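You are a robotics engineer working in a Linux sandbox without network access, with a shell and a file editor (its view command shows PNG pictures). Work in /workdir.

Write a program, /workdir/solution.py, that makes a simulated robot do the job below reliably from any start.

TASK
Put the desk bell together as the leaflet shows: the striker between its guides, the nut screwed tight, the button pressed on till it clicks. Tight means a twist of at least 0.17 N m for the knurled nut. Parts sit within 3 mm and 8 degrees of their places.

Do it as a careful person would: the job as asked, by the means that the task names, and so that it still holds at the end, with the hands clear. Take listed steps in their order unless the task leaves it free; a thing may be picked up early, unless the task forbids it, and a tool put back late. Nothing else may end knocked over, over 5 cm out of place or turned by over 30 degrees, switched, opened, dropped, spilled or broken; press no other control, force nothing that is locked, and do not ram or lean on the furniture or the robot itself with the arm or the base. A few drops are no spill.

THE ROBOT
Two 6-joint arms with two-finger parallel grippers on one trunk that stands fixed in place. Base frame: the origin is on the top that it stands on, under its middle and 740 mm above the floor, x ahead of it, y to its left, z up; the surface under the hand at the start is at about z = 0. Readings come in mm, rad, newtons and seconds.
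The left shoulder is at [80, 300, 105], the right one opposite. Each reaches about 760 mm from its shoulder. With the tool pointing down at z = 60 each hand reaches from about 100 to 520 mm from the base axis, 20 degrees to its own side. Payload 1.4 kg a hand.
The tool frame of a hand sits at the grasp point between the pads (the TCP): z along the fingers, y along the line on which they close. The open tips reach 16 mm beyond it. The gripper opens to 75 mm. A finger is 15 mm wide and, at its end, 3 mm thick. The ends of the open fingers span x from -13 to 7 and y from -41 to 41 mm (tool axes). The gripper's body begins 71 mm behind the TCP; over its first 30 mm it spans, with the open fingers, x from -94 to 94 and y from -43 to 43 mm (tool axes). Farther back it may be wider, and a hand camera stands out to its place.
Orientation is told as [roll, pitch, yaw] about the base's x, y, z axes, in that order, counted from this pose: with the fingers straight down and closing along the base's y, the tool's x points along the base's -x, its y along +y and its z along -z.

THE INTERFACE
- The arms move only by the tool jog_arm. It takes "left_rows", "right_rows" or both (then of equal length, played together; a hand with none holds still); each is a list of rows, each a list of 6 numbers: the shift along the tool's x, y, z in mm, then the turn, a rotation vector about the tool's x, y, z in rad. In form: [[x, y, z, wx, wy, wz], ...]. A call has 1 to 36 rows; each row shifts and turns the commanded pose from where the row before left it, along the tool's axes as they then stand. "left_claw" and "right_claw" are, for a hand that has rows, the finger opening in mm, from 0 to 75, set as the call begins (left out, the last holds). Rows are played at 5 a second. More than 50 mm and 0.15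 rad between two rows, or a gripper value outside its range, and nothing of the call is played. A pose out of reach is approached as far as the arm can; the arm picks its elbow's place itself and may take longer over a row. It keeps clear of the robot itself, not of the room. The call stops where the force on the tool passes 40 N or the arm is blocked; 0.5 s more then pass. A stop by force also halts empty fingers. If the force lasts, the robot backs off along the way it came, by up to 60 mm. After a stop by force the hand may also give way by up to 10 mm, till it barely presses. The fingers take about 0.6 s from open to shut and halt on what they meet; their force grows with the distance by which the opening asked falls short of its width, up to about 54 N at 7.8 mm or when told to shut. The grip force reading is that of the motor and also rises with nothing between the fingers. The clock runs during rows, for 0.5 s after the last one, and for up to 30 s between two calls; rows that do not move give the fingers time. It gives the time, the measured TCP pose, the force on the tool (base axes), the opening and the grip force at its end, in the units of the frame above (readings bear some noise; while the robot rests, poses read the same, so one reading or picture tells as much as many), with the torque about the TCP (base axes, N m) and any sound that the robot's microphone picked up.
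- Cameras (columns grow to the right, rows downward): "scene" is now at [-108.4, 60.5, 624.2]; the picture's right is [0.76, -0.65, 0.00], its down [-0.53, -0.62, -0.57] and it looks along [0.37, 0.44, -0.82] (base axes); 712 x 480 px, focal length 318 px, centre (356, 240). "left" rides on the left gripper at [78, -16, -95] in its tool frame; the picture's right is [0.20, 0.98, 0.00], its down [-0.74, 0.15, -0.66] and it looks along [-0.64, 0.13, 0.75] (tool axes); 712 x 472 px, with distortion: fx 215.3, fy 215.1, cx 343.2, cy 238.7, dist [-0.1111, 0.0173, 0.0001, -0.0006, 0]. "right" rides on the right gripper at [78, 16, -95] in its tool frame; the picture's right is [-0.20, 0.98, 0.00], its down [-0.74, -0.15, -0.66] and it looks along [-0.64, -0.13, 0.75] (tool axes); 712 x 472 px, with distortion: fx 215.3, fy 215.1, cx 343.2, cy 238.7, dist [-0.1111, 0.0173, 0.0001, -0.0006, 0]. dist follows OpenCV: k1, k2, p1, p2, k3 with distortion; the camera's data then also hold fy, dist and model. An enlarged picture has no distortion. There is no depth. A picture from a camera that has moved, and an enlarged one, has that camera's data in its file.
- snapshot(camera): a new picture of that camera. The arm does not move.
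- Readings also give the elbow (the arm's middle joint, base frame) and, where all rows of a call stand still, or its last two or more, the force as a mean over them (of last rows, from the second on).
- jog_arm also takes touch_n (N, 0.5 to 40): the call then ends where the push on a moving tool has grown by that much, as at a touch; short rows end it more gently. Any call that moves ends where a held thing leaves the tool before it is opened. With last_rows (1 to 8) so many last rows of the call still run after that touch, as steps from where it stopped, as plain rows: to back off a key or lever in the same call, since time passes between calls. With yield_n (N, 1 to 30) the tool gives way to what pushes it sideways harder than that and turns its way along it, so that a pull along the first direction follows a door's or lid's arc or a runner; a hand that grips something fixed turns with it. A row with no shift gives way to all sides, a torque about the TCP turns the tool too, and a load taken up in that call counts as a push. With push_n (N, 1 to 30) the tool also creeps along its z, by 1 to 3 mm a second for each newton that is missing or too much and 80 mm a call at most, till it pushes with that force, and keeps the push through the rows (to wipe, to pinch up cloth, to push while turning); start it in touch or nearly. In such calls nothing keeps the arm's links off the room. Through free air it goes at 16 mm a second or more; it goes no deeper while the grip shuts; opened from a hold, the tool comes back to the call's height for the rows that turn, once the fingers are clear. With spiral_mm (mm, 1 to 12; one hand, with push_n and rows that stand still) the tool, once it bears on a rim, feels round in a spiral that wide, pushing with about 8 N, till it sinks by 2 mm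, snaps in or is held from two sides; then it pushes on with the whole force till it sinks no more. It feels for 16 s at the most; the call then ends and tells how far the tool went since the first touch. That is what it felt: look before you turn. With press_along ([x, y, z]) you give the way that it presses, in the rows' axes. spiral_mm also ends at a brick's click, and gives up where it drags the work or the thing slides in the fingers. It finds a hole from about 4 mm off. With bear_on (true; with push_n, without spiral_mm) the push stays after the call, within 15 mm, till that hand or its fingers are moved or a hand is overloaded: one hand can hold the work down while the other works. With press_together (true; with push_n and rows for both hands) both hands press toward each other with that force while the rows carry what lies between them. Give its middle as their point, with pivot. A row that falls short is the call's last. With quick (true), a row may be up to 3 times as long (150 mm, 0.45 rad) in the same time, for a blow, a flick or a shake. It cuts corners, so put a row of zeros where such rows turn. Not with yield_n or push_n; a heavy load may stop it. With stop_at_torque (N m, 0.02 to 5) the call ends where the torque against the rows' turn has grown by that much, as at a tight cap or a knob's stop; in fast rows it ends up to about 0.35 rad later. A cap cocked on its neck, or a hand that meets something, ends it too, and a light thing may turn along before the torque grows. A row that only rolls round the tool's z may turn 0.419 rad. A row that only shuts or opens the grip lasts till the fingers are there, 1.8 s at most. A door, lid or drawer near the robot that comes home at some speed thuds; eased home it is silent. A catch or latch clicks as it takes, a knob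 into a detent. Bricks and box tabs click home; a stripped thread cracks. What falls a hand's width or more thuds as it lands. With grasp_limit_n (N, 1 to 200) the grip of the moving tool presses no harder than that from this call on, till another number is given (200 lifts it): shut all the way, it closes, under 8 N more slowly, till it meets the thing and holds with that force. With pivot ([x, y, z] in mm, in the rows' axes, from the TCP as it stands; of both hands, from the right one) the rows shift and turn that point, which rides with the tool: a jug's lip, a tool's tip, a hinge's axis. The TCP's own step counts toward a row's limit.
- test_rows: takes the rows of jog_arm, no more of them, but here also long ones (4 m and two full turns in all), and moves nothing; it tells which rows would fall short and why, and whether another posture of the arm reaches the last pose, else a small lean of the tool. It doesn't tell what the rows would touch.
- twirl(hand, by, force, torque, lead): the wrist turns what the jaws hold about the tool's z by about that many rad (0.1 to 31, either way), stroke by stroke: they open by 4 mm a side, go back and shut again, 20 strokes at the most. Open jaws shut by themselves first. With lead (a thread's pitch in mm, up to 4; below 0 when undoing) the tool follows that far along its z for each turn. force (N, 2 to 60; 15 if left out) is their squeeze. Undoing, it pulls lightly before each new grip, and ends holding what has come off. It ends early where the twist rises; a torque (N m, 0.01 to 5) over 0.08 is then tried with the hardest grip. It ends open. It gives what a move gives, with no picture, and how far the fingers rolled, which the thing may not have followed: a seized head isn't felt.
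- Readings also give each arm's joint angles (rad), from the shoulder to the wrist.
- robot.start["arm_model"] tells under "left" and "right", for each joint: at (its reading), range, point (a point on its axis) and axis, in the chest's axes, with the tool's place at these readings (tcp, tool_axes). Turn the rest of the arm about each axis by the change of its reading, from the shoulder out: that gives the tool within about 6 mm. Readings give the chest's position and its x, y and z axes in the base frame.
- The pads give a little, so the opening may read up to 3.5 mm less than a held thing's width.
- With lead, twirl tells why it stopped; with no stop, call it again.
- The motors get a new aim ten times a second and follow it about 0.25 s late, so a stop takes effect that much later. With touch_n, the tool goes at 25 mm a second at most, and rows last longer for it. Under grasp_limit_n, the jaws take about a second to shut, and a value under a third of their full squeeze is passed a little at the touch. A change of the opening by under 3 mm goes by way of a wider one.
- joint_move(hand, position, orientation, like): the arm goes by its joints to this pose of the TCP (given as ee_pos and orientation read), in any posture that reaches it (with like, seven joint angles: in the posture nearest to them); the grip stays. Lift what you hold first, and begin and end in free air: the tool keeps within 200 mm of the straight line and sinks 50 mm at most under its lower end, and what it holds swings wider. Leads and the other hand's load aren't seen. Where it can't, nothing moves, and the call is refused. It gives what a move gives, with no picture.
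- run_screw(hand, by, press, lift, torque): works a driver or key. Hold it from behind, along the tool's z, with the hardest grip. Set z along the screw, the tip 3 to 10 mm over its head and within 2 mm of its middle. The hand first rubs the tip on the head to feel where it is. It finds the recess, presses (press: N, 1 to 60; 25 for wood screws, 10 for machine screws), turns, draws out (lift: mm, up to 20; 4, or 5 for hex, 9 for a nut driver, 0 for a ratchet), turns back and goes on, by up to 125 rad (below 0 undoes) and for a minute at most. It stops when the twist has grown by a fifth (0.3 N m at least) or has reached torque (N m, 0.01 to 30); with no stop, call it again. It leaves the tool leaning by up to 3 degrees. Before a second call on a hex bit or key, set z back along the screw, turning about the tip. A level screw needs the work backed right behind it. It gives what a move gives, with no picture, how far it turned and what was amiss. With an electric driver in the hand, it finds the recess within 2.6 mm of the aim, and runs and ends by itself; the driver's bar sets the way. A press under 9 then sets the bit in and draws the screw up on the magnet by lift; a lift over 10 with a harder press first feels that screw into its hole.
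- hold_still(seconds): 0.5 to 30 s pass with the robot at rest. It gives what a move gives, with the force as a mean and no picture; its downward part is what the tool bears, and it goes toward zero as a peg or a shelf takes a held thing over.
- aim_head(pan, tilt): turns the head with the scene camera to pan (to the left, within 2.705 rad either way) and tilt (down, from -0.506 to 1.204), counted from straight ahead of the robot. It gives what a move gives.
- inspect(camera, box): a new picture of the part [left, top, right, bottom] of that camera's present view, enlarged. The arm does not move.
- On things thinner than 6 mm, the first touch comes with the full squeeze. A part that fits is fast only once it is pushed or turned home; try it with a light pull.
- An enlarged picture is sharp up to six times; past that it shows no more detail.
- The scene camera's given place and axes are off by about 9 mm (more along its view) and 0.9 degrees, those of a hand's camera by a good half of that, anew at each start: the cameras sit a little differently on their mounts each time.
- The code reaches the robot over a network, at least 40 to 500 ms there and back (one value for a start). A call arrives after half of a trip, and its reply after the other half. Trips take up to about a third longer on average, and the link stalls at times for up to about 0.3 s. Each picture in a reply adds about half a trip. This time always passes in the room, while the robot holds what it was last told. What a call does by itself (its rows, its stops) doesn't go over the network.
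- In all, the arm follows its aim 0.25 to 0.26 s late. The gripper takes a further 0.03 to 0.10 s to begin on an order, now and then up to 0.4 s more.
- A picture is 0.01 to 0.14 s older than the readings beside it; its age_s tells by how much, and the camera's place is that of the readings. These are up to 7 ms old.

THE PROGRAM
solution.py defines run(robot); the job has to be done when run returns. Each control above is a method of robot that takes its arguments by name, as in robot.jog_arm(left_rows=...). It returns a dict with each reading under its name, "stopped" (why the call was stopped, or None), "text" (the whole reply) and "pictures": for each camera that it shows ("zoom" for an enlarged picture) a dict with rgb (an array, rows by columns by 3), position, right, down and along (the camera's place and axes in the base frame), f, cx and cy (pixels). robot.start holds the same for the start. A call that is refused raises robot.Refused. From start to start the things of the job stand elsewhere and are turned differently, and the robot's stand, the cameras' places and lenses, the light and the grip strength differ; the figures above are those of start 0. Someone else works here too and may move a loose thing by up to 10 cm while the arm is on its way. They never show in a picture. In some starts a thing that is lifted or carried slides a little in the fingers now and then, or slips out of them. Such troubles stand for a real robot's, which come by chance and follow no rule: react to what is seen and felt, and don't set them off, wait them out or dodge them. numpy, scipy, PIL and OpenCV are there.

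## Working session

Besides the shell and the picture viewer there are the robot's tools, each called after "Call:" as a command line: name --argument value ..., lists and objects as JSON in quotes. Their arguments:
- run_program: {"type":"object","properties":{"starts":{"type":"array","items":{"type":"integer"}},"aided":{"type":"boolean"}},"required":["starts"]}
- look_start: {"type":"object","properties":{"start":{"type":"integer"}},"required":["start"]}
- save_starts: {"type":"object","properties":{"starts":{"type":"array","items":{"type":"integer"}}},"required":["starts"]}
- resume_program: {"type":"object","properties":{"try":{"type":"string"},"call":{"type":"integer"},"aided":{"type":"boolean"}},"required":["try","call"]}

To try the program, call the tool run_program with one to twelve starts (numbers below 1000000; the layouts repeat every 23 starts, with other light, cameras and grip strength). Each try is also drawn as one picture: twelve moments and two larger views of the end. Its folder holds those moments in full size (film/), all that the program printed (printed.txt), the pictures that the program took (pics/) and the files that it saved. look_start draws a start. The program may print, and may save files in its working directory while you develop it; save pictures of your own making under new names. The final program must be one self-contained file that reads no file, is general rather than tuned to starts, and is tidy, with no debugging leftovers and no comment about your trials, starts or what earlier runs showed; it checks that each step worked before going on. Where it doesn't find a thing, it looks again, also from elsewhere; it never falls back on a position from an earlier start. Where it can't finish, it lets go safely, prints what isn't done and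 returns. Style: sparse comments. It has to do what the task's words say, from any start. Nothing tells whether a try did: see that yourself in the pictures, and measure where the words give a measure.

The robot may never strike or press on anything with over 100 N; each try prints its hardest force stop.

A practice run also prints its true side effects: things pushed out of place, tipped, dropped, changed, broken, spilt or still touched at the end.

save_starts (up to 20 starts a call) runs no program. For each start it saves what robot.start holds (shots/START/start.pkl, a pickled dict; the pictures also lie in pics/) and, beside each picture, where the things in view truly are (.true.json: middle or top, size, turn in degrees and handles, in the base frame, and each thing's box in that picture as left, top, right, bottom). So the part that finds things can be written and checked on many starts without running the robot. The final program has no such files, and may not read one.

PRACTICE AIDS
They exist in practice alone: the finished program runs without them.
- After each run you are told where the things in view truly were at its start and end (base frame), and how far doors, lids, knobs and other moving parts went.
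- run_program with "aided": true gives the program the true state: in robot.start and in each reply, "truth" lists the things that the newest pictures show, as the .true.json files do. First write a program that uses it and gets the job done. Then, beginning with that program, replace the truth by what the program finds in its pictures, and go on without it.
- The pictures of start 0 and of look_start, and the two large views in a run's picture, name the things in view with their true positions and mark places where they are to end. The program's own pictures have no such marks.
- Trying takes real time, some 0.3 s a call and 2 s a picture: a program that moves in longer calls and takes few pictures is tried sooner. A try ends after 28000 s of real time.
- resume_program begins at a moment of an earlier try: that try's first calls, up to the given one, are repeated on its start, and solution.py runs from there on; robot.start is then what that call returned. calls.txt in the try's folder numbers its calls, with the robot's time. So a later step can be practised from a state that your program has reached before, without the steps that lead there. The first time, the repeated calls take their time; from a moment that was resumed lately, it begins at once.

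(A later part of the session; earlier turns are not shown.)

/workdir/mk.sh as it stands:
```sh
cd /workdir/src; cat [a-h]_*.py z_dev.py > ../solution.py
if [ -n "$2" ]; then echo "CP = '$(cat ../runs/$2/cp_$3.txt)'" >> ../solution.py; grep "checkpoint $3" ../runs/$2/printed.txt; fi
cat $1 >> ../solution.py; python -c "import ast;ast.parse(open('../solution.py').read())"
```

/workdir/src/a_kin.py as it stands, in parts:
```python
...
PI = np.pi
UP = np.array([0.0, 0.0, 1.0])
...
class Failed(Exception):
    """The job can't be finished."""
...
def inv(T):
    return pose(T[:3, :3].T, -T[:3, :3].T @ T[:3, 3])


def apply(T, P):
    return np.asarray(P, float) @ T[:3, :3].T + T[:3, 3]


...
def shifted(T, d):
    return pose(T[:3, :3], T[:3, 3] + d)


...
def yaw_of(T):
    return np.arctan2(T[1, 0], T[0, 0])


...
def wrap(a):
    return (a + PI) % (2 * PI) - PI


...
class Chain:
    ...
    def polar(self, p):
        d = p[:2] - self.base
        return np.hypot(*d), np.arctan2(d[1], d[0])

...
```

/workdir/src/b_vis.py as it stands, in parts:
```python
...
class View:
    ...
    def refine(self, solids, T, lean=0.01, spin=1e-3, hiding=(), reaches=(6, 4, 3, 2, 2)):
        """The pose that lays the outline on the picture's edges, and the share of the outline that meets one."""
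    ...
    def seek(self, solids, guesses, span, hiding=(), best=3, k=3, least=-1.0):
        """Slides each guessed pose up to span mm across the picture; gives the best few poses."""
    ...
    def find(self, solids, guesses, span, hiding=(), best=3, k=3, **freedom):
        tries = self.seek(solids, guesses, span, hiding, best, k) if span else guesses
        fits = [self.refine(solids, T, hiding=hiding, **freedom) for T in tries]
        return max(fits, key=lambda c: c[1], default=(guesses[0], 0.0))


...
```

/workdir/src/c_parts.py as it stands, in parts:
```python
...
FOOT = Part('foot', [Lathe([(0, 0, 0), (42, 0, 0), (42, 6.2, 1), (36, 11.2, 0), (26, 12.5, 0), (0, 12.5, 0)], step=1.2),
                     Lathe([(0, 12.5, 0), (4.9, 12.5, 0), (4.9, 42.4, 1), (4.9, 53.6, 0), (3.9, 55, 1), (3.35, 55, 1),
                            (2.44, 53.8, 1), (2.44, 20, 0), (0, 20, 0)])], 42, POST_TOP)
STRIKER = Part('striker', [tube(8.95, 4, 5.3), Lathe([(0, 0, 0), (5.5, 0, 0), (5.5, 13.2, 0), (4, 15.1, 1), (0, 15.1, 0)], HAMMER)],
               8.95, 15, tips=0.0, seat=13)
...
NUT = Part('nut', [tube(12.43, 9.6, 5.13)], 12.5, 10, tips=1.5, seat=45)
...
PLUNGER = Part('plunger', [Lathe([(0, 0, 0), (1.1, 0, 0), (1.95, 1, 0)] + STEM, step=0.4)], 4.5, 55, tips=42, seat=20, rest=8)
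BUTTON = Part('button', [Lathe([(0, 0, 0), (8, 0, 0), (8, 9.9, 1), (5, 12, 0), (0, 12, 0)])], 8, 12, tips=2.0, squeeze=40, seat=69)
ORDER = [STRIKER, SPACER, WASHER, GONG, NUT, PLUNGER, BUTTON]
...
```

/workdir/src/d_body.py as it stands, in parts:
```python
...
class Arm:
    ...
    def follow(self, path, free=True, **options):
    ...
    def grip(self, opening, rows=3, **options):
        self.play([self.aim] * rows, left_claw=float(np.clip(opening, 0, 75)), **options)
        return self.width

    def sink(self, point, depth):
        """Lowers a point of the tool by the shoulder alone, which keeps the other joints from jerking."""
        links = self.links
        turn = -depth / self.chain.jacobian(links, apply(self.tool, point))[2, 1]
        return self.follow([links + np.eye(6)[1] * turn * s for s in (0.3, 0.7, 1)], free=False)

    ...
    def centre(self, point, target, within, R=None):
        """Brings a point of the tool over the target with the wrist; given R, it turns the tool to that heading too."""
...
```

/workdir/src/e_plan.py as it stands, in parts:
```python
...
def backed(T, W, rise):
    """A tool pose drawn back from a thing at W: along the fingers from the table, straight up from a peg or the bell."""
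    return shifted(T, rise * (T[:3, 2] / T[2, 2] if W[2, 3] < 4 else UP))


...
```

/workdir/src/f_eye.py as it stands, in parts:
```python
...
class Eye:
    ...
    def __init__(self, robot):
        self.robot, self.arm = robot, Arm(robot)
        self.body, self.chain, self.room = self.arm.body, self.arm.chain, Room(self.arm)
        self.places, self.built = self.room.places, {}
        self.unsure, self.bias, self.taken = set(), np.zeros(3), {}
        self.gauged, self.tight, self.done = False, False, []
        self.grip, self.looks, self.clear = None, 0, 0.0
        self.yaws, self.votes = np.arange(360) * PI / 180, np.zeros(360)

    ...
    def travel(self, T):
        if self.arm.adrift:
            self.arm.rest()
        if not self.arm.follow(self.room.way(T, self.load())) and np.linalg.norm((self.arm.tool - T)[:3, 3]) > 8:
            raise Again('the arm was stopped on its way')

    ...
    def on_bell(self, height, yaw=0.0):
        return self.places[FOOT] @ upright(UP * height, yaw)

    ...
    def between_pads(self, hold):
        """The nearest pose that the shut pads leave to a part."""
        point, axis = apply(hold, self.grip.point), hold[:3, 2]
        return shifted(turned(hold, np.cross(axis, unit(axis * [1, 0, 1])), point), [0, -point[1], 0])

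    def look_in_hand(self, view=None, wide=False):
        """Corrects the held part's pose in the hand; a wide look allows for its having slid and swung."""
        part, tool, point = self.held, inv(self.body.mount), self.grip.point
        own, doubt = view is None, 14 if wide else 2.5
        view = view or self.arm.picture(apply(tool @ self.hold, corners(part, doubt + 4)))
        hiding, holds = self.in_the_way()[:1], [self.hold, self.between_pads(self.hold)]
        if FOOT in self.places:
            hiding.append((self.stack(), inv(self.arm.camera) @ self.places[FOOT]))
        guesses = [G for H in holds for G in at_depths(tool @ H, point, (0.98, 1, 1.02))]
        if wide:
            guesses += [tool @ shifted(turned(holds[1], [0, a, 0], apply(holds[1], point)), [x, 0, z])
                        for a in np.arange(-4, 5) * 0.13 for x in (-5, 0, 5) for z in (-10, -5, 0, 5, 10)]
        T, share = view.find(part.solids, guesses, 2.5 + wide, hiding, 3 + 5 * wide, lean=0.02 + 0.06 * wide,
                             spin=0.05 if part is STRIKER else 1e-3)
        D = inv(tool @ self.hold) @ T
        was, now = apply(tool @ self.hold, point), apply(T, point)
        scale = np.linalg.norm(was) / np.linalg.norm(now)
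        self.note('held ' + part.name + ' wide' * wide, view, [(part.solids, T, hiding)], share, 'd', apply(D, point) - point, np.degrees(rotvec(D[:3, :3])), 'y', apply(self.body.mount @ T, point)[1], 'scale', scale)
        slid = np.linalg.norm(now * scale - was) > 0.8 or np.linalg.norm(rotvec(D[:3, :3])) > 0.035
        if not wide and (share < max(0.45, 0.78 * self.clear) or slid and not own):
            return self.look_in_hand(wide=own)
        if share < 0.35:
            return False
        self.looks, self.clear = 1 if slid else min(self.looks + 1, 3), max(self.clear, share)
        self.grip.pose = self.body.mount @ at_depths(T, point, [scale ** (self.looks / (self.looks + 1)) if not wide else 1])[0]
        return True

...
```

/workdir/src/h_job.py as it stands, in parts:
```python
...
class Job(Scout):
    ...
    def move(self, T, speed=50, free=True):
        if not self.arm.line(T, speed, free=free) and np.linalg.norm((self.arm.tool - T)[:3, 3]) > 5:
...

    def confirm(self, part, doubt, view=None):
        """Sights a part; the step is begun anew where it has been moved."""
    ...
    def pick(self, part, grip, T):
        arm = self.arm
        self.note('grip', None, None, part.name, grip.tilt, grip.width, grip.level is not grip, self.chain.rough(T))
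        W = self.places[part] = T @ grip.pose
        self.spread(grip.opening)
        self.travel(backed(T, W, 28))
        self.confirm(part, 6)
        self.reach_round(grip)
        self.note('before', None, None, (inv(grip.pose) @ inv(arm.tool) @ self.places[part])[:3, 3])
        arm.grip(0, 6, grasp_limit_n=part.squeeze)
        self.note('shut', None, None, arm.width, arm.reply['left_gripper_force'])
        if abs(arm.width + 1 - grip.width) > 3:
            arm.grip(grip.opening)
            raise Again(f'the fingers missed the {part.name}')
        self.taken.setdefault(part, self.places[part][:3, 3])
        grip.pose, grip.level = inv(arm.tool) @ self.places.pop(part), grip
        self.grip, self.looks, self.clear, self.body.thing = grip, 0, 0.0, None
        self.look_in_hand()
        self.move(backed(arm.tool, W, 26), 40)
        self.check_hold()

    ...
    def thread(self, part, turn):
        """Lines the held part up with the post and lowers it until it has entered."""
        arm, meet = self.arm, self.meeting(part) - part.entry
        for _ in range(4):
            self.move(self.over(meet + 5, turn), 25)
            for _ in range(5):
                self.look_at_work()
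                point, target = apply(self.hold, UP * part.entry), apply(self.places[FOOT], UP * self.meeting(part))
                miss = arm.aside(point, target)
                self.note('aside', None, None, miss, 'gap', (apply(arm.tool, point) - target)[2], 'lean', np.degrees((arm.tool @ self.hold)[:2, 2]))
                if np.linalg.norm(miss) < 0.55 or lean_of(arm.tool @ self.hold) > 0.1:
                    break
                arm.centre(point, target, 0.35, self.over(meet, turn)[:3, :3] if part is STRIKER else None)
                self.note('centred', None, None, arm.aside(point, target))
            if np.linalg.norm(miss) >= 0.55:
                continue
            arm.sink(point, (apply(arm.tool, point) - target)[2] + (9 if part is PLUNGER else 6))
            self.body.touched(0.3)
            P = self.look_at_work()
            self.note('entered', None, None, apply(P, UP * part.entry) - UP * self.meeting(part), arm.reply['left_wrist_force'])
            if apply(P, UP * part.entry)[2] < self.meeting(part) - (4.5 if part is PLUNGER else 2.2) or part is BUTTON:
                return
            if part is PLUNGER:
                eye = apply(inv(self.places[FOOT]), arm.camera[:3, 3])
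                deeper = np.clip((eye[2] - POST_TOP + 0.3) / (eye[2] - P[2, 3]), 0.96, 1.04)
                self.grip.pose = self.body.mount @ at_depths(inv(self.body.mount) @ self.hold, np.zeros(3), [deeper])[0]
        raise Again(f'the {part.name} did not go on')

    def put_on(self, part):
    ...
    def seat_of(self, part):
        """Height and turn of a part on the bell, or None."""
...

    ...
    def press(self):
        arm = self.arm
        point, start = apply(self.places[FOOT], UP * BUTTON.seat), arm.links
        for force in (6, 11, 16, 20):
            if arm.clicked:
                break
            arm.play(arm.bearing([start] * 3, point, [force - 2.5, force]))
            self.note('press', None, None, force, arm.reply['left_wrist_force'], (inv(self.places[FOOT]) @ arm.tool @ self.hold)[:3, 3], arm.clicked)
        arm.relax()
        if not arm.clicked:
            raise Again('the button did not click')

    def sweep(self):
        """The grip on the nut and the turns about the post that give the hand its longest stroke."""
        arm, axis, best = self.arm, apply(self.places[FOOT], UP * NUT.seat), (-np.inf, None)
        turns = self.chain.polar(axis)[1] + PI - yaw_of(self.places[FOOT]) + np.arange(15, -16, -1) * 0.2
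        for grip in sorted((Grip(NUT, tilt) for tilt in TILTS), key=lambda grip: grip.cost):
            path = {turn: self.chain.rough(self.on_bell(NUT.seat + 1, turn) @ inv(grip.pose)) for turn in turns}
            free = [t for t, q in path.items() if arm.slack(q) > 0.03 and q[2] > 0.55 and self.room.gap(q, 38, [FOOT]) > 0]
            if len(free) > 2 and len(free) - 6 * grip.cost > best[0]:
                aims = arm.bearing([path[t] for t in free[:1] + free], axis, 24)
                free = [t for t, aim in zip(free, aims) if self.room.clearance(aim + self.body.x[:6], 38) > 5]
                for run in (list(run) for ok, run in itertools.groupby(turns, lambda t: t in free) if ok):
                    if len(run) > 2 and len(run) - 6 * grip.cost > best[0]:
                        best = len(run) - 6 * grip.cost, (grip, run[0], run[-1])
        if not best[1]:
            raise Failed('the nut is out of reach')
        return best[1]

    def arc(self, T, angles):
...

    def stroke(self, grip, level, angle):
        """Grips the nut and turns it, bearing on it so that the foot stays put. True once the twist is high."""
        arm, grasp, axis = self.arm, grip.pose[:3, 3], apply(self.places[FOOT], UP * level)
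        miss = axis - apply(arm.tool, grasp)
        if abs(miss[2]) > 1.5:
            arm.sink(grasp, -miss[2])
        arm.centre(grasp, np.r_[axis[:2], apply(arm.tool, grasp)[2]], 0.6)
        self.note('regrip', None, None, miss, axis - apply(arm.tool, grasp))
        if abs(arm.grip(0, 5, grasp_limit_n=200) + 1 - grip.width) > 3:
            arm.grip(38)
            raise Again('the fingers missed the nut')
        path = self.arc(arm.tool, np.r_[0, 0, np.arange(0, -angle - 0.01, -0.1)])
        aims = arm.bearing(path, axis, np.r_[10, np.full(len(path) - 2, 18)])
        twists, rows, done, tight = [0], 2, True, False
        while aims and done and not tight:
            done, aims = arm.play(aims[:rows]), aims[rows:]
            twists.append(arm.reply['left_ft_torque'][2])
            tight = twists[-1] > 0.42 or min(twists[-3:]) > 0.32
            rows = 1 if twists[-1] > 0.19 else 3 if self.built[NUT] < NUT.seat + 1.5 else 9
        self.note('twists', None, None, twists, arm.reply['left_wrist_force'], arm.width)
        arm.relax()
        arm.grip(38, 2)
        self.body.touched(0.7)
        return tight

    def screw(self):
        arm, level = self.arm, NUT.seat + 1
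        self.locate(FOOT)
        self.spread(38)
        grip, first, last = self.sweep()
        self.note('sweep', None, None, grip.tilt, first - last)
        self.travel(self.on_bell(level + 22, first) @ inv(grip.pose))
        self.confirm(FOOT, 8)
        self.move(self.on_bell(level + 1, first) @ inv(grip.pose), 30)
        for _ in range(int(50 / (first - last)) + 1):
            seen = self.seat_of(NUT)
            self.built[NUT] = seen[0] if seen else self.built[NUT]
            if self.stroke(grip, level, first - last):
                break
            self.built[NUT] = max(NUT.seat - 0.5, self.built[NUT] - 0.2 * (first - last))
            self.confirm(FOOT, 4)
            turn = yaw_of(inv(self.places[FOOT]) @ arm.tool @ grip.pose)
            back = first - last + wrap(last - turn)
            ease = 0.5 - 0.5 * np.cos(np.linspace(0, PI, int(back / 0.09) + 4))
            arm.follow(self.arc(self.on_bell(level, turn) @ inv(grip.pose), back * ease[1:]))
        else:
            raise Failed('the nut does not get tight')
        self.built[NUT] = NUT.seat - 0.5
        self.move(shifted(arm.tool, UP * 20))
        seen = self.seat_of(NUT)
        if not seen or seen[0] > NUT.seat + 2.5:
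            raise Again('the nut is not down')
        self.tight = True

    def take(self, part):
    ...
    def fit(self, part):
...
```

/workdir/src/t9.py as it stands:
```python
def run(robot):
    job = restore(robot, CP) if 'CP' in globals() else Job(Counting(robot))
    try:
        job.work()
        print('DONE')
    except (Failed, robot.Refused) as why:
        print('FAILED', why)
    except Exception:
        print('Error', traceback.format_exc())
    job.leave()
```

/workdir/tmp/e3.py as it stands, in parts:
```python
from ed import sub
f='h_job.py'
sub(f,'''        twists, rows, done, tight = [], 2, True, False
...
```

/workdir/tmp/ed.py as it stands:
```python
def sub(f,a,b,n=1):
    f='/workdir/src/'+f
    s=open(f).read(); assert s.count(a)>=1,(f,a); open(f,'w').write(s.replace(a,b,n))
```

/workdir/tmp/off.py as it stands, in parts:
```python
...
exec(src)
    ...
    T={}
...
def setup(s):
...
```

```bash
cd /workdir && cat > tmp/n3.py <<'E'
exec(open('tmp/off.py').read())
for s in range(23):
    job=setup(s)
    r,az=job.chain.polar(job.places[FOOT][:3,3])
    for p in ORDER: 
        if p is not PLUNGER and p is not BUTTON: job.places.pop(p,None)
    try:
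        g,a,b=job.sweep(); print(s,int(r),int(np.degrees(az)),'sweep',g.tilt,round(a-b,1))
    except Exception as e: print(s,e)
E
./py tmp/n3.py
```

```text
0 316 2 sweep 0 4.0
1 231 18 sweep 0 4.0
2 354 5 sweep 0 4.0
3 303 17 sweep 0 4.0
4 346 2 sweep 0 4.0
5 206 17 sweep 0 4.0
6 211 17 sweep 0 4.0
7 234 11 sweep 0 4.0
8 236 -47 sweep 0 4.0
9 214 -49 sweep 0 4.0
10 215 -35 sweep 0 4.0
11 362 5 sweep 0 4.0
12 273 -34 sweep 0 4.0
13 226 41 sweep 0 4.0
14 189 -74 sweep 0 3.8
15 285 -8 sweep 0 4.0
16 363 -1 sweep 0 4.0
17 311 13 sweep 0 4.0
18 232 -15 sweep 0 4.0
19 333 10 sweep 0 4.0
20 225 -19 sweep 0 4.0
21 253 -7 sweep 0 4.0
22 497 41 sweep 0.25 2.0
```

```bash
cd /workdir && grep -n -B12 -A22 "did not go down" runs/050_start231/printed.txt | cut -c1-180; echo; grep -n -B3 -A6 "held plunger wide" runs/050_start238/printed.txt | cut -c1-180
```

```text
137- 319.0 centred [0.01 0.15]
138- 319.0 [84] held gong 0.799 d [0.21 0.05 0.3 ] [ 0.07 -0.01 -0.  ] y -0.220 scale 1.003
139- 319.0 [85] foot 0.700 True [270.12 372.37   0.11] -81.405 moved [ 0.08 -0.1   0.  ] sur 2.850 scale 1.000
140- 319.0 aside [-0.06  0.19] gap 5.579 lean [-0.02 -0.11]
141- 321.0 [86] held gong 0.832 d [ 0.06 -0.01  0.12] [-0.08 -0.43 -0.  ] y -0.163 scale 1.001
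142- 321.0 [87] foot 0.600 True [269.94 372.48   0.13] -81.405 moved [-0.18  0.1   0.02] sur 3.303 scale 1.000
143- 321.0 entered [ 0.62 -0.63 -7.26] [-1.2, -1.5, -0.7]
144- 323.2 [88] held gong 0.497 d [-1.83 -0.44 -1.63] [0.5  0.13 0.  ] y 0.283 scale 0.983
145- 323.2 [89] held gong 0.473 d [-1.71 -0.18 -1.67] [ 0.19 -0.16  0.  ] y 0.018 scale 0.983
146- 323.2 [90] held gong wide 0.542 d [-4.75 -3.72 -7.51] [-0.25 -0.1   0.  ] y 3.513 scale 0.937
147- 323.2 [91] foot 0.540 True [270.43 372.44   0.17] -81.405 moved [ 0.49 -0.04  0.04] sur 2.711 scale 1.002
148- 323.2 seated [-3.32 -5.14 10.4 ] 17 [2.7, 2.0, 1.7]
149: 323.2 AGAIN the gong did not go down
150- 331.6 [92] held gong 0.389 d [2.69 2.14 4.31] [-0.73 -0.57  0.  ] y 1.390 scale 1.038
151- 331.6 [93] held gong 0.359 d [0.72 1.95 3.1 ] [-0.7   0.43 -0.  ] y 1.576 scale 1.022
152- 331.6 [94] held gong wide 0.823 d [4.85 3.77 7.4 ] [ 0.61  0.09 -0.  ] y -0.226 scale 1.067
153- 331.6 [95] foot 0.817 True [270.59 372.27   0.17] -81.405 moved [ 0.16 -0.17  0.  ] sur 2.640 scale 1.001
154- 337.3 [96] held gong 0.801 d [ 0.05 -0.    0.3 ] [-0.34  0.46 -0.  ] y -0.219 scale 1.002
155- 337.3 [97] foot 0.667 True [270.43 372.42   0.21] -81.405 moved [-0.16  0.16  0.04] sur 8.776 scale 0.999
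156- 337.3 aside [-0.29  0.68] gap 3.691 lean [ 0.3  -0.43]
157- 339.6 centred [ 0.23 -0.17]
158- 339.6 [98] held gong 0.794 d [0.06 0.02 0.11] [ 0.1   0.05 -0.  ] y -0.210 scale 1.001
159- 339.6 [99] foot 0.689 True [270.48 372.32   0.22] -81.405 moved [ 0.05 -0.1   0.01] sur 3.301 scale 1.001
160- 339.6 aside [ 0.27 -0.28] gap 3.294 lean [ 0.48 -0.95]
161- 341.6 [100] held gong 0.814 d [ 0.01 -0.    0.04] [-0.1  -0.26  0.  ] y -0.192 scale 1.000
162- 341.6 [101] foot 0.615 True [270.43 372.68   0.25] -81.405 moved [-0.04  0.36  0.03] sur 4.704 scale 1.001
163- 341.6 entered [ 0.08 -0.53 -6.3 ] [-1.2, -1.1, -0.6]
164- 343.7 [102] held gong 0.468 d [-1.82 -0.08 -1.84] [-0.82  0.06 -0.  ] y -0.119 scale 0.982
165- 343.7 [103] held gong 0.800 d [-0.02  0.01 -0.14] [ 0.17 -0.15  0.  ] y -0.195 scale 0.999
166- 343.7 [104] foot 0.588 True [270.12 372.69   0.27] -81.405 moved [-0.32  0.01  0.02] sur 2.513 scale 1.002
167- 343.7 seated [-0.07  0.   17.72] 17 [4.1, 0.9, 0.7]
168- 348.6 [105] foot 0.677 True [270.35 372.78   0.3 ] -81.405 moved [0.24 0.08 0.03] sur 2.528 scale 1.002
169- 348.6 [106] on bell gong 0.739 [ 0.19 -0.37 17.81] [ 0.17 -0.45 17.68] [-0.16 -0.11  0.  ]
170-checkpoint beforenut after call 271
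171- 360.3 [107] nut 0.800 True [300.75 276.71  -0.  ] -0.000 moved [-7.39 -6.89 -0.  ] sur 0.032 scale 0.999

227- 585.6 before [ 1.36  0.22 -0.87]
228- 588.3 shut 8.000 23.000
229- 588.3 [140] held plunger 0.391 d [-2.25 -0.74 -3.95] [-0.34 -0.09 -0.  ] y 0.971 scale 0.967
230: 588.3 [141] held plunger wide 0.579 d [-4.24 -0.31  5.61] [-2.01  1.04 -0.  ] y 0.549 scale 1.014
231- 592.2 [142] held plunger 0.369 d [-0.96  0.33  0.68] [-0.44  0.16  0.  ] y 0.191 scale 1.000
232: 592.2 [143] held plunger wide 0.600 d [  0.79   0.01 -11.53] [ 1.28 -1.92 -0.03] y 0.936 scale 0.937
233- 598.5 [144] held plunger 0.573 d [0.98 0.33 1.46] [-0.01  0.31  0.  ] y 0.585 scale 1.013
234- 598.5 [145] foot 0.748 True [227.32 125.82  -0.07] 97.344 moved [ 0.95 -0.08  0.16] sur 1.837 scale 0.997
235- 601.1 [146] held plunger 0.648 d [1.9  0.54 2.74] [-0.18  0.38  0.  ] y 0.172 scale 1.025
236- 601.1 [147] foot 0.754 True [227.38 126.03  -0.1 ] 97.344 moved [ 0.06  0.21 -0.04] sur 1.273 scale 0.998
237- 601.1 aside [0.31 0.45] gap 5.375 lean [-0.45 -0.13]
238- 603.0 [148] held plunger 0.536 d [1.73 0.37 2.38] [ 0.17 -0.63 -0.  ] y 0.111 scale 1.022
```

```bash
cd /workdir && grep -h " wide " runs/04*/printed.txt runs/050*/printed.txt | cut -c1-150; grep -h "held gong" runs/050*/printed.txt | awk '{print $5}' | tr '\n' ' '
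```

```text
 552.4 [148] held plunger wide 0.341 d [-6.81  0.18  6.98] [-2.04 27.52  0.54] y 2.140 scale 0.971
 555.9 [150] held plunger wide 0.706 d [-7.88  1.19 -3.49] [-1.28 -5.8  -0.13] y 1.169 scale 0.935
 363.6 [83] held washer wide 0.739 d [-0.15  0.09  0.25] [ 1.19  4.4  -0.09] y -0.065 scale 1.001
 436.1 [110] held gong wide 0.839 d [1.5  0.79 3.28] [ 4.29 -9.3   0.02] y 0.007 scale 1.030
 646.1 [177] held nut wide 0.854 d [0.16 0.02 1.13] [  0.1  -12.18  -0.02] y -0.009 scale 1.008
 687.8 [189] held nut wide 0.879 d [0.51 0.09 0.65] [ 0.09 -4.06 -0.01] y -0.022 scale 1.007
 233.4 [59] held washer wide 0.660 d [-0.19  0.96  0.36] [ 5.71 -0.35 -0.  ] y -0.140 scale 1.002
 269.0 [68] held washer wide 0.704 d [-0.19 -0.07  0.34] [ -0.35 -16.07  -0.01] y -0.049 scale 1.001
 957.9 [176] held plunger wide 0.644 d [-0.32 -0.01 -0.39] [-0.11 -0.06  0.  ] y -0.025 scale 0.996
1033.8 [188] held plunger wide 0.668 d [0.5  0.09 0.63] [-0.11  0.09 -0.  ] y -0.002 scale 1.006
1106.8 [202] held plunger wide 0.719 d [0.08 0.03 0.13] [ 0.03  0.72 -0.  ] y -0.003 scale 1.001
1179.9 [214] held plunger wide 0.664 d [0.66 0.13 0.82] [-0.17  0.32 -0.  ] y -0.043 scale 1.008
1327.4 [236] held plunger wide 0.637 d [0.42 0.16 0.51] [-0.24  0.07 -0.  ] y -0.051 scale 1.005
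1397.4 [248] held plunger wide 0.670 d [1.06 0.21 1.32] [-0.21  0.67 -0.  ] y -0.075 scale 1.014
1402.5 [252] held plunger wide 0.632 d [-0.82 -0.1  -1.05] [ 0.05 -0.47  0.  ] y 0.022 scale 0.989
1475.7 [264] held plunger wide 0.624 d [0.73 0.22 0.86] [-0.18 -0.31  0.  ] y -0.080 scale 1.009
1547.5 [276] held plunger wide 0.657 d [0.58 0.06 0.73] [-0.04  0.14 -0.  ] y 0.001 scale 1.007
1627.2 [288] held plunger wide 0.648 d [0.46 0.11 0.57] [-0.12  0.38  0.  ] y -0.026 scale 1.006
1692.4 [300] held plunger wide 0.641 d [0.3  0.1  0.35] [-0.09 -0.11  0.  ] y -0.049 scale 1.004
1697.6 [304] held plunger wide 0.642 d [-0.17 -0.01 -0.17] [-0.07  0.25 -0.  ] y -0.035 scale 0.998
1764.8 [316] held plunger wide 0.590 d [ -7.89  -1.06 -10.06] [ 0.2  -0.12  0.  ] y 1.151 scale 0.909
1938.2 [341] held plunger wide 0.534 d [0.35 0.07 0.48] [ 0.09 -0.22  0.  ] y 0.043 scale 1.005
1997.0 [351] held plunger wide 0.677 d [0.37 0.11 0.42] [-0.09  0.14  0.  ] y -0.035 scale 1.004
2002.5 [355] held plunger wide 0.708 d [-0.08 -0.07 -0.14] [ 0.14 -0.1   0.  ] y 0.032 scale 0.999
2302.6 [401] held plunger wide 0.644 d [0.62 0.05 0.76] [0.13 0.34 0.  ] y -0.006 scale 1.008
2369.6 [413] held plunger wide 0.651 d [0.54 0.13 0.67] [-0.09  0.2  -0.  ] y 0.003 scale 1.007
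2434.5 [425] held plunger wide 0.669 d [0.97 0.15 1.18] [-0.06  0.41 -0.  ] y -0.073 scale 1.012
2561.7 [449] held plunger wide 0.675 d [0.95 0.2  1.22] [-0.04  0.36  0.  ] y -0.126 scale 1.012
2630.8 [461] held plunger wide 0.654 d [0.39 0.1  0.45] [-0.12  0.16 -0.  ] y -0.018 scale 1.005
2811.5 [495] held plunger wide 0.704 d [0.06 0.03 0.05] [ 0.05  0.07 -0.  ] y -0.001 scale 1.001
2867.5 [506] held plunger wide 0.564 d [-0.18 -0.05 -0.32] [ 0.15 -0.2   0.  ] y 0.030 scale 0.997
 140.4 [17] held striker wide 0.664 d [-2.28 -1.21 -1.2 ] [  3.46 -15.09   1.39] y -0.406 scale 1.006
 323.2 [90] held gong wide 0.542 d [-4.75 -3.72 -7.51] [-0.25 -0.1   0.  ] y 3.513 scale 0.937
 331.6 [94] held gong wide 0.823 d [4.85 3.77 7.4 ] [ 0.61  0.09 -0.  ] y -0.226 scale 1.067
 182.8 [56] held washer wide 0.679 d [1.25 0.91 1.1 ] [ 5.76 -0.56  0.  ] y -0.221 scale 1.013
 588.3 [141] held plunger wide 0.579 d [-4.24 -0.31  5.61] [-2.01  1.04 -0.  ] y 0.549 scale 1.014
 592.2 [143] held plunger wide 0.600 d [  0.79   0.01 -11.53] [ 1.28 -1.92 -0.03] y 0.936 scale 0.937
 145.0 [42] held spacer wide 0.592 d [0.25 0.13 0.64] [-0.09  0.22  0.  ] y -0.245 scale 1.005
 149.0 [46] held spacer wide 0.635 d [-0.05 -0.01 -0.16] [ 0.24  0.11 -0.  ] y -0.230 scale 0.999
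0.770 0.789 0.827 0.787 0.799 0.832 0.497 0.473 wide 0.389 0.359 wide 0.801 0.794 0.814 0.468 0.800 0.756 0.784 0.803 0.788 0.818 0.843 0.776 0.759 0.699 0.780 0.717 0.741 0.779 0.684 0.723 0.770 0.727 0.777 0.772 0.777 0.780 0.825 0.800 0.831 0.832 0.863 0.837 0.822 0.834 0.710 0.755 0.735 0.683 0.671 0.665 0.687 0.726 
```

```bash
cd /workdir && cat ov.py; ./py ov.py 050_start231 86 88 89 90 102 103
```

```text
import sys,glob,cv2,numpy as np
from view import mont
run=sorted(glob.glob(f"runs/{sys.argv[1]}*"))[0]
ids=[]
for a in sys.argv[2:]:
    if '-' in a: x,y=a.split('-'); ids+=list(range(int(x),int(y)+1))
    else: ids.append(int(a))
fs=[glob.glob(f'{run}/o{i:03d}_*.jpg')[0] for i in ids]
n=len(fs); cols=1 if n==1 else 2 if n<=4 else 3 if n<=9 else 4
mont([cv2.imread(f)[...,::-1] for f in fs],'tmp/ov.png',cols,{1:1.5,2:1,3:0.8,4:0.62}[cols],[f.split('/')[-1] for f in fs])
```

View /workdir/tmp/ov.png

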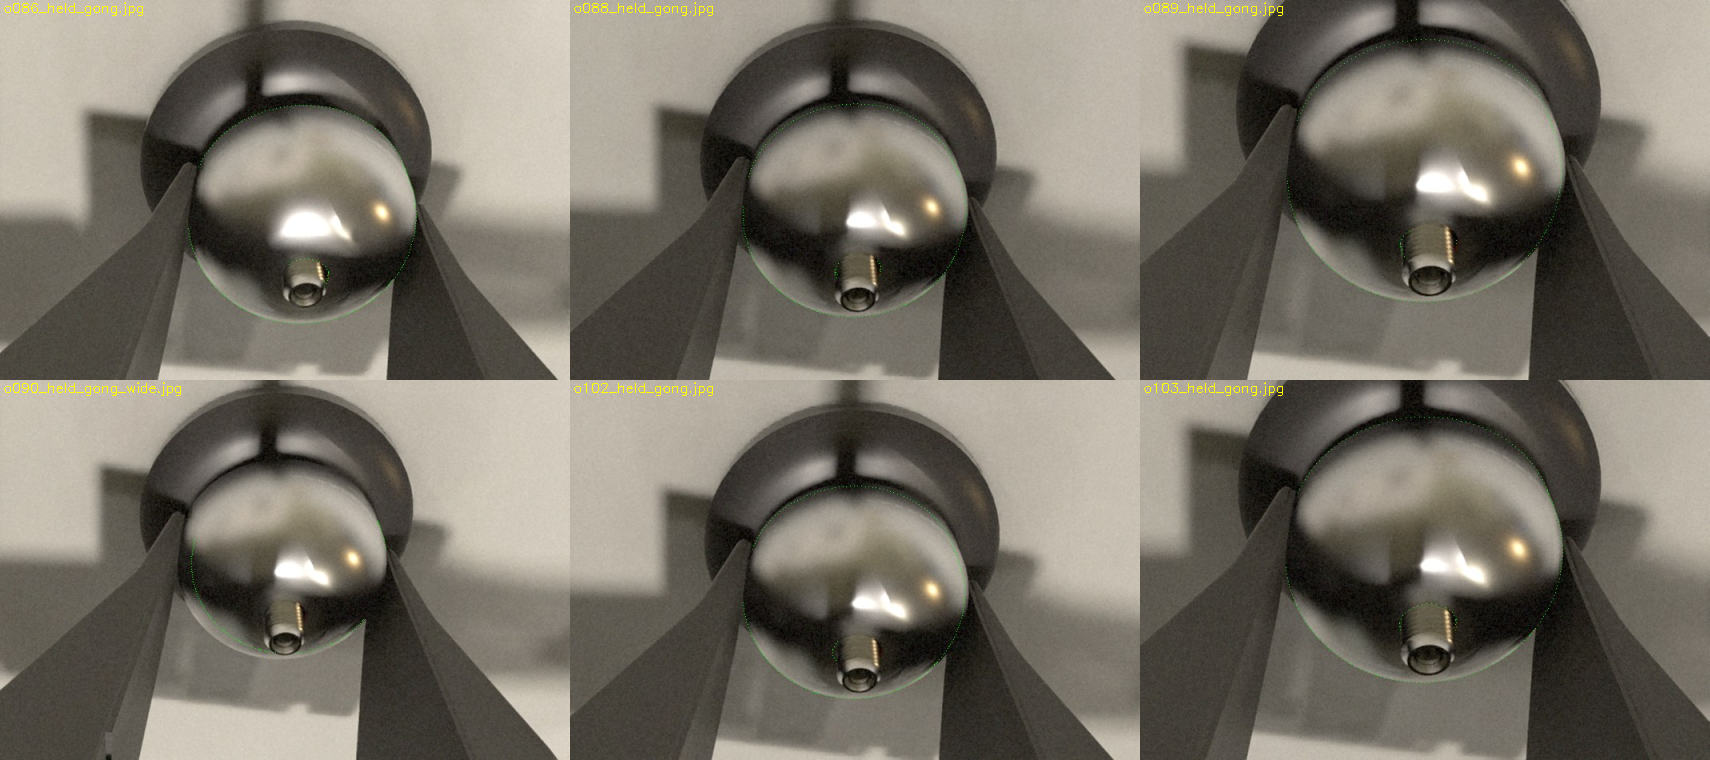

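```bash
cd /workdir && sed -n 218,262p runs/050_start238/printed.txt | cut -c1-170; ./py ov.py 050_start238 139 140 141 142 143 144 146 148 150
```

```text
 573.7 [134] foot 0.748 True [226.37 125.9   -0.22] 97.344 moved [-0.02  0.31 -0.01] sur 0.455 scale 0.999
 573.7 [135] on bell nut 0.791 [ 0.02 -0.   44.43] [ 0.03  0.04 44.47] [ 0.2  0.  -0. ]
checkpoint beforeplunger after call 436
 579.3 [136] plunger 0.723 True [402.78 326.03   7.95] 0.004 moved [-1.28  3.38 -0.05] sur 3.616 scale 0.987
 579.3 grip plunger 0 9.000 False [-0.07  0.46  1.49  1.19  1.57 -0.07]
 581.4 [137] plunger 0.733 True [402.69 325.97   7.93] -179.996 moved [-0.08 -0.06 -0.02] sur 0.829 scale 0.995
 583.5 [138] plunger 0.584 True [403.09 325.8    7.91] -179.996 moved [ 0.4  -0.16 -0.02] sur 5.134 scale 0.993
 585.6 [139] plunger 0.542 True [403.38 325.89   7.9 ] -179.996 moved [ 0.29  0.08 -0.01] sur 0.994 scale 0.995
 585.6 miss [-1.17 -0.19 -0.87] -0.189
 585.6 before [ 1.36  0.22 -0.87]
 588.3 shut 8.000 23.000
 588.3 [140] held plunger 0.391 d [-2.25 -0.74 -3.95] [-0.34 -0.09 -0.  ] y 0.971 scale 0.967
 588.3 [141] held plunger wide 0.579 d [-4.24 -0.31  5.61] [-2.01  1.04 -0.  ] y 0.549 scale 1.014
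 592.2 [142] held plunger 0.369 d [-0.96  0.33  0.68] [-0.44  0.16  0.  ] y 0.191 scale 1.000
 592.2 [143] held plunger wide 0.600 d [  0.79   0.01 -11.53] [ 1.28 -1.92 -0.03] y 0.936 scale 0.937
 598.5 [144] held plunger 0.573 d [0.98 0.33 1.46] [-0.01  0.31  0.  ] y 0.585 scale 1.013
 598.5 [145] foot 0.748 True [227.32 125.82  -0.07] 97.344 moved [ 0.95 -0.08  0.16] sur 1.837 scale 0.997
 601.1 [146] held plunger 0.648 d [1.9  0.54 2.74] [-0.18  0.38  0.  ] y 0.172 scale 1.025
 601.1 [147] foot 0.754 True [227.38 126.03  -0.1 ] 97.344 moved [ 0.06  0.21 -0.04] sur 1.273 scale 0.998
 601.1 aside [0.31 0.45] gap 5.375 lean [-0.45 -0.13]
 603.0 [148] held plunger 0.536 d [1.73 0.37 2.38] [ 0.17 -0.63 -0.  ] y 0.111 scale 1.022
 603.0 [149] foot 0.721 True [227.37 125.75  -0.14] 97.344 moved [-0.01 -0.28 -0.03] sur 2.127 scale 0.998
 603.0 entered [-0.48  1.75 -3.64] [-1.5, 2.1, 4.9]
 605.6 [150] held plunger 0.600 d [-1.23 -0.29 -2.67] [0.14 0.45 0.  ] y 0.324 scale 0.979
 605.6 [151] foot 0.752 True [227.25 126.06  -0.14] 97.344 moved [-0.12  0.31 -0.01] sur 3.260 scale 1.000
 605.6 aside [0.97 0.97] gap 4.708 lean [-0.62 -0.06]
 615.9 centred [-0.11 -0.03]
 615.9 [152] held plunger 0.572 d [-1.7  -0.41 -2.37] [ 0.54 -0.07 -0.  ] y 0.458 scale 0.979
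 615.9 [153] foot 0.733 True [227.38 126.09  -0.15] 97.344 moved [ 0.14  0.03 -0.  ] sur 3.428 scale 0.999
 615.9 aside [-0.35 -0.19] gap 4.114 lean [-1.06  0.09]
 617.8 [154] held plunger 0.537 d [-0.44 -0.08 -0.62] [-0.16 -0.31 -0.  ] y 0.234 scale 0.994
 617.8 [155] foot 0.701 True [227.01 126.24  -0.16] 97.344 moved [-0.38  0.15 -0.01] sur 2.769 scale 0.999
 617.8 entered [ 0.66  0.26 -9.15] [-1.8, 1.2, -0.2]
 620.0 [156] held plunger 0.612 d [-0.26 -0.12 -0.39] [ 0.04 -0.16 -0.  ] y 0.273 scale 0.996
 620.0 [157] foot 0.698 True [227.01 126.34  -0.16] 97.344 moved [ 0.   0.1 -0. ] sur 0.071 scale 1.000
 620.0 seated [ 0.24 -0.21 21.1 ] 20 [3.5, -2.5, 1.8]
 624.2 [158] foot 0.707 True [226.81 126.24  -0.18] 97.344 moved [-0.19 -0.1  -0.02] sur 2.436 scale 1.000
 624.2 [159] on bell plunger 0.782 [ 0.03  0.03 19.36] [-0.41  0.51 19.7 ] [ 0.49  0.42 -0.  ]
checkpoint beforebutton after call 483
 637.5 [160] button 0.806 True [ -5.6  245.49  -0.01] 0.000 moved [-1.88 -4.42 -0.01] sur 0.241 scale 0.996
 637.5 grip button -0.700 16 False [2.27 0.31 2.32 1.21 1.5  0.08]
 642.4 [161] button 0.749 True [ -5.88 245.09  -0.03] 56.250 moved [-0.27 -0.4  -0.02] sur 1.380 scale 0.998
 644.5 [162] button 0.784 True [ -5.92 245.16  -0.03] 56.250 moved [-0.04  0.07  0.  ] sur 0.410 scale 1.000
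 645.8 [163] button 0.835 True [ -5.73 245.45  -0.04] 56.250 moved [ 0.19  0.29 -0.01] sur 7.798 scale 0.998
 645.8 miss [ 1.1   2.91 -5.79] -0.698
```

View /workdir/tmp/ov.png

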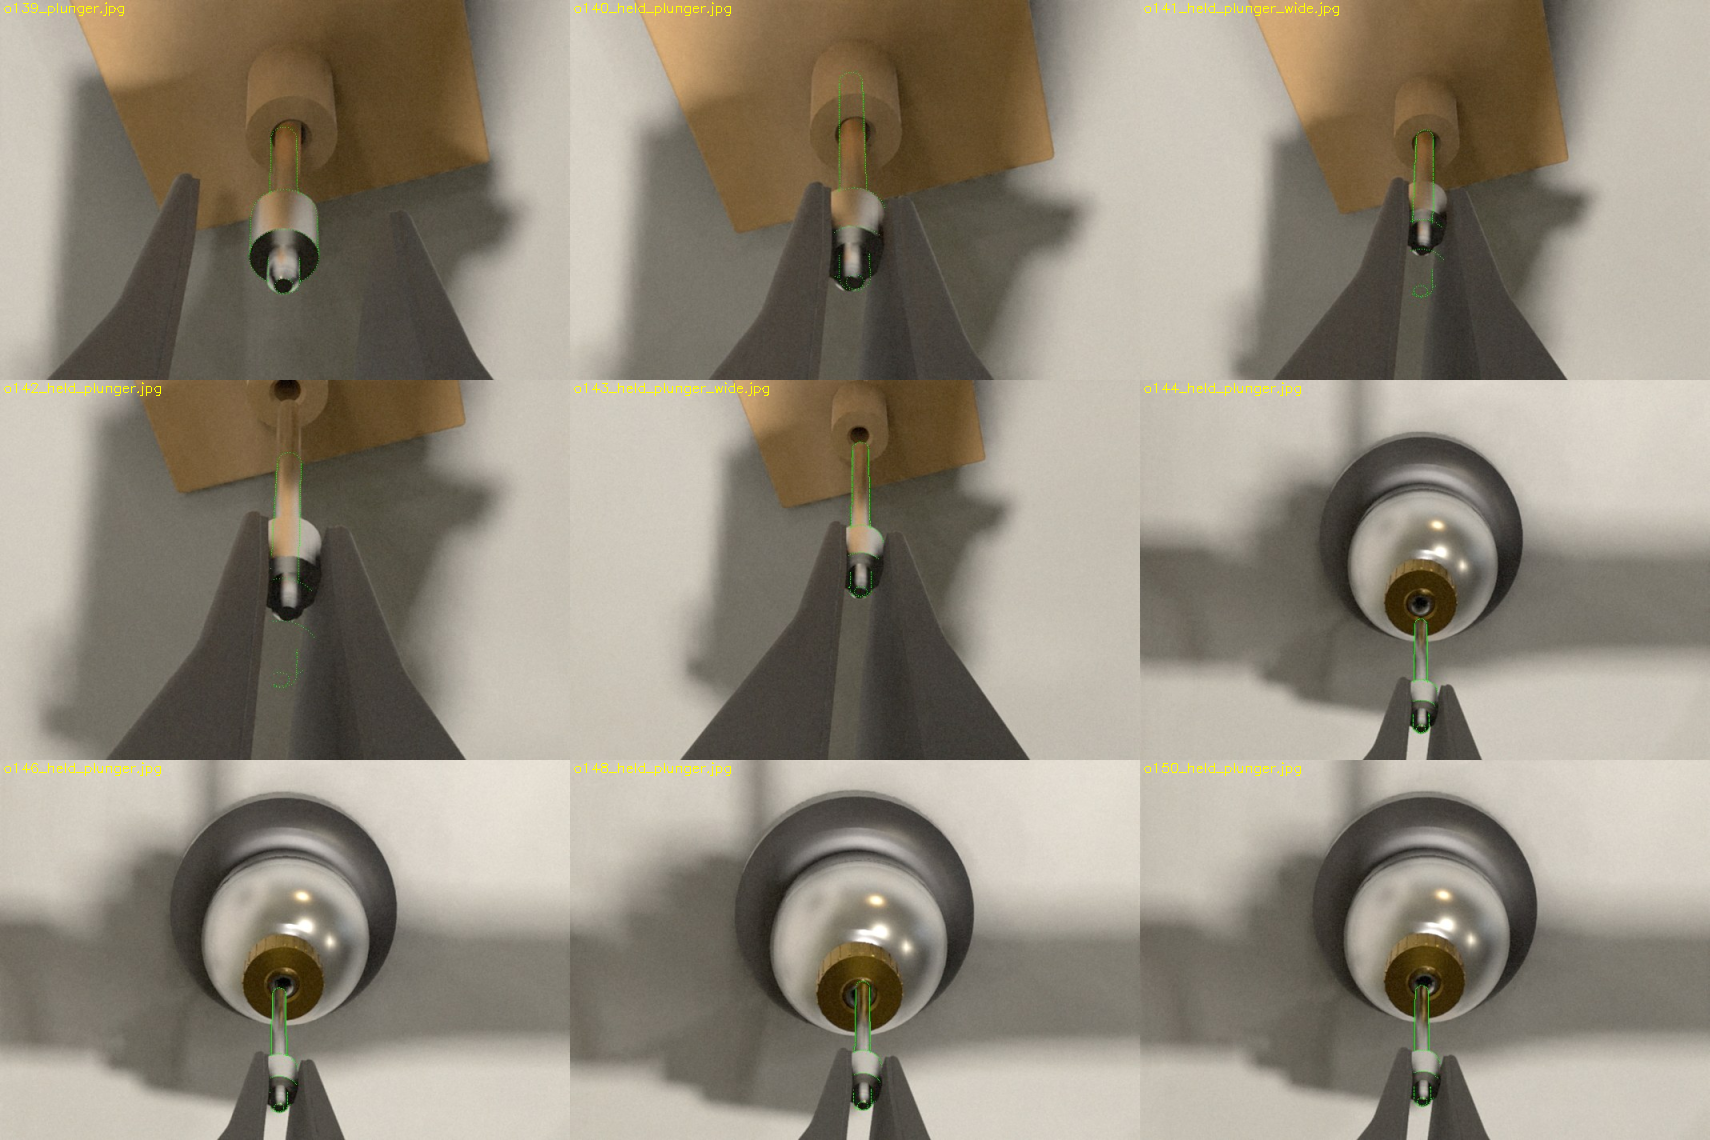

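```bash
cd /workdir && cp -r src tmp/src_bak3 && cat > tmp/e1.py <<'E'
from ed import sub
sub('f_eye.py', """        T, share = view.find(part.solids, guesses, 2.5 + wide, hiding, 3 + 5 * wide, lean=0.02 + 0.06 * wide,
                             spin=0.05 if part is STRIKER else 1e-3)
""", """        freedom = dict(hiding=hiding, lean=0.02 + 0.06 * wide, spin=0.05 if part is STRIKER else 1e-3)
        fits = [view.refine(part.solids, T, **freedom) for T in view.seek(part.solids, guesses, 2.5 + wide, hiding, 3 + 5 * wide)]
        fits += [view.refine(part.solids, tool @ H, reaches=(3, 2, 2), **freedom) for H in holds]
        T, share = max(fits, key=lambda fit: fit[1] * (abs(apply(self.body.mount @ fit[0], point)[1]) < 2))
""")
sub('h_job.py', """        self.look_in_hand()
        self.move(backed(arm.tool, W, 26), 40)
""", """        if part is PLUNGER:
            grip.pose, self.looks = self.between_pads(grip.pose), 3
        else:
            self.look_in_hand()
        self.move(backed(arm.tool, W, 26), 40)
""")
sub('h_job.py', """                    break
                arm.centre(point, target, 0.35,""", """                    break
                gap = (apply(arm.tool, point) - target)[2]
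                if gap < 1.5:
                    arm.sink(point, gap - 4)
                arm.centre(point, target, 0.35,""")
sub('h_job.py', "for force in (6, 11, 16, 20):", "for force in (6, 11, 16, 20, 24, 28):")
sub('h_job.py', """    def stroke(self, grip, level, angle):""", """    def round_nut(self, grip, level, middle, turn):
        \"\"\"Takes the open fingers round the nut to that turn from the middle of their sweep.\"\"\"
        now = wrap(yaw_of(inv(self.places[FOOT]) @ self.arm.tool @ grip.pose) - middle)
        ease = 0.5 - 0.5 * np.cos(np.linspace(0, PI, int(abs(turn - now) / 0.09) + 4))
        self.arm.follow(self.arc(self.on_bell(level, middle + now) @ inv(grip.pose), (turn - now) * ease[1:]))

    def stroke(self, grip, level, angle):""")
s=open('src/h_job.py').read()
a=s.index("        grip, first, last = self.sweep()"); b=s.index("        seen = self.seat_of(NUT)\n        if not seen or seen[0]")
s=s[:a]+"""        grip, middle, angle = self.sweep()
        self.note('sweep', None, None, grip.tilt, angle)
        self.travel(self.on_bell(level + 22, middle) @ inv(grip.pose))
        self.confirm(FOOT, 8)
        self.move(self.on_bell(level + 1, middle) @ inv(grip.pose), 30)
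        for _ in range(int(50 / angle) + 1):
            self.confirm(FOOT, 4)
            self.round_nut(grip, level, middle, angle / 2)
            seen = self.seat_of(NUT)
            self.built[NUT] = seen[0] if seen else self.built[NUT]
            if self.stroke(grip, level, angle):
                break
            self.built[NUT] = max(NUT.seat - 0.5, self.built[NUT] - 0.2 * angle)
        else:
            raise Failed('the nut does not get tight')
        self.built[NUT] = NUT.seat - 0.5
        if grip.tilt:
            self.round_nut(grip, level, middle, 0)
        self.move(shifted(arm.tool, UP * 20))
"""+s[b:]
s=s.replace("best = len(run) - 6 * grip.cost, (grip, run[0], run[-1])","best = len(run) - 6 * grip.cost, (grip, (run[0] + run[-1]) / 2, run[0] - run[-1])")
s=s.replace('''"""The grip on the nut and the turns about the post that give the hand its longest stroke."""''','''"""The grip on the nut that gives the hand its longest stroke, with that stroke's middle and length."""''')
s=s.replace("        self.tight = True\n","")
open('src/h_job.py','w').write(s)
sub('f_eye.py',"self.gauged, self.tight, self.done = False, False, []","self.gauged, self.done = False, []")
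E
./py tmp/e1.py && sed -i 's/g,a,b=job.sweep(); print(s,int(r),int(np.degrees(az)),.sweep.,g.tilt,round(a-b,1))/g,a,b=job.sweep(); print(s,int(r),g.tilt,round(b,1),job.arm.slack(job.chain.rough(job.on_bell(68,a)@inv(g.pose))))/' tmp/n3.py && ./py tmp/n3.py | tail -12 && sh mk.sh t9.py 050_start252 beforenut
```

```text
11 362 0 4.0 0.1881417079966629
12 273 0 4.0 0.315632209782259
13 226 0 4.0 0.33255102465275693
14 189 0 3.8 0.32324235096799
15 285 0 4.0 0.3058888984089511
16 363 0 4.0 0.18668417289645073
17 311 0 4.0 0.2774614420119676
18 232 0 4.0 0.33353358052882925
19 333 0 4.0 0.24555821969125752
20 225 0 4.0 0.3330438273987035
21 253 0 4.0 0.32655877002099304
22 497 0.25 2.0 0.10783623721284001
checkpoint beforenut after call 233
```

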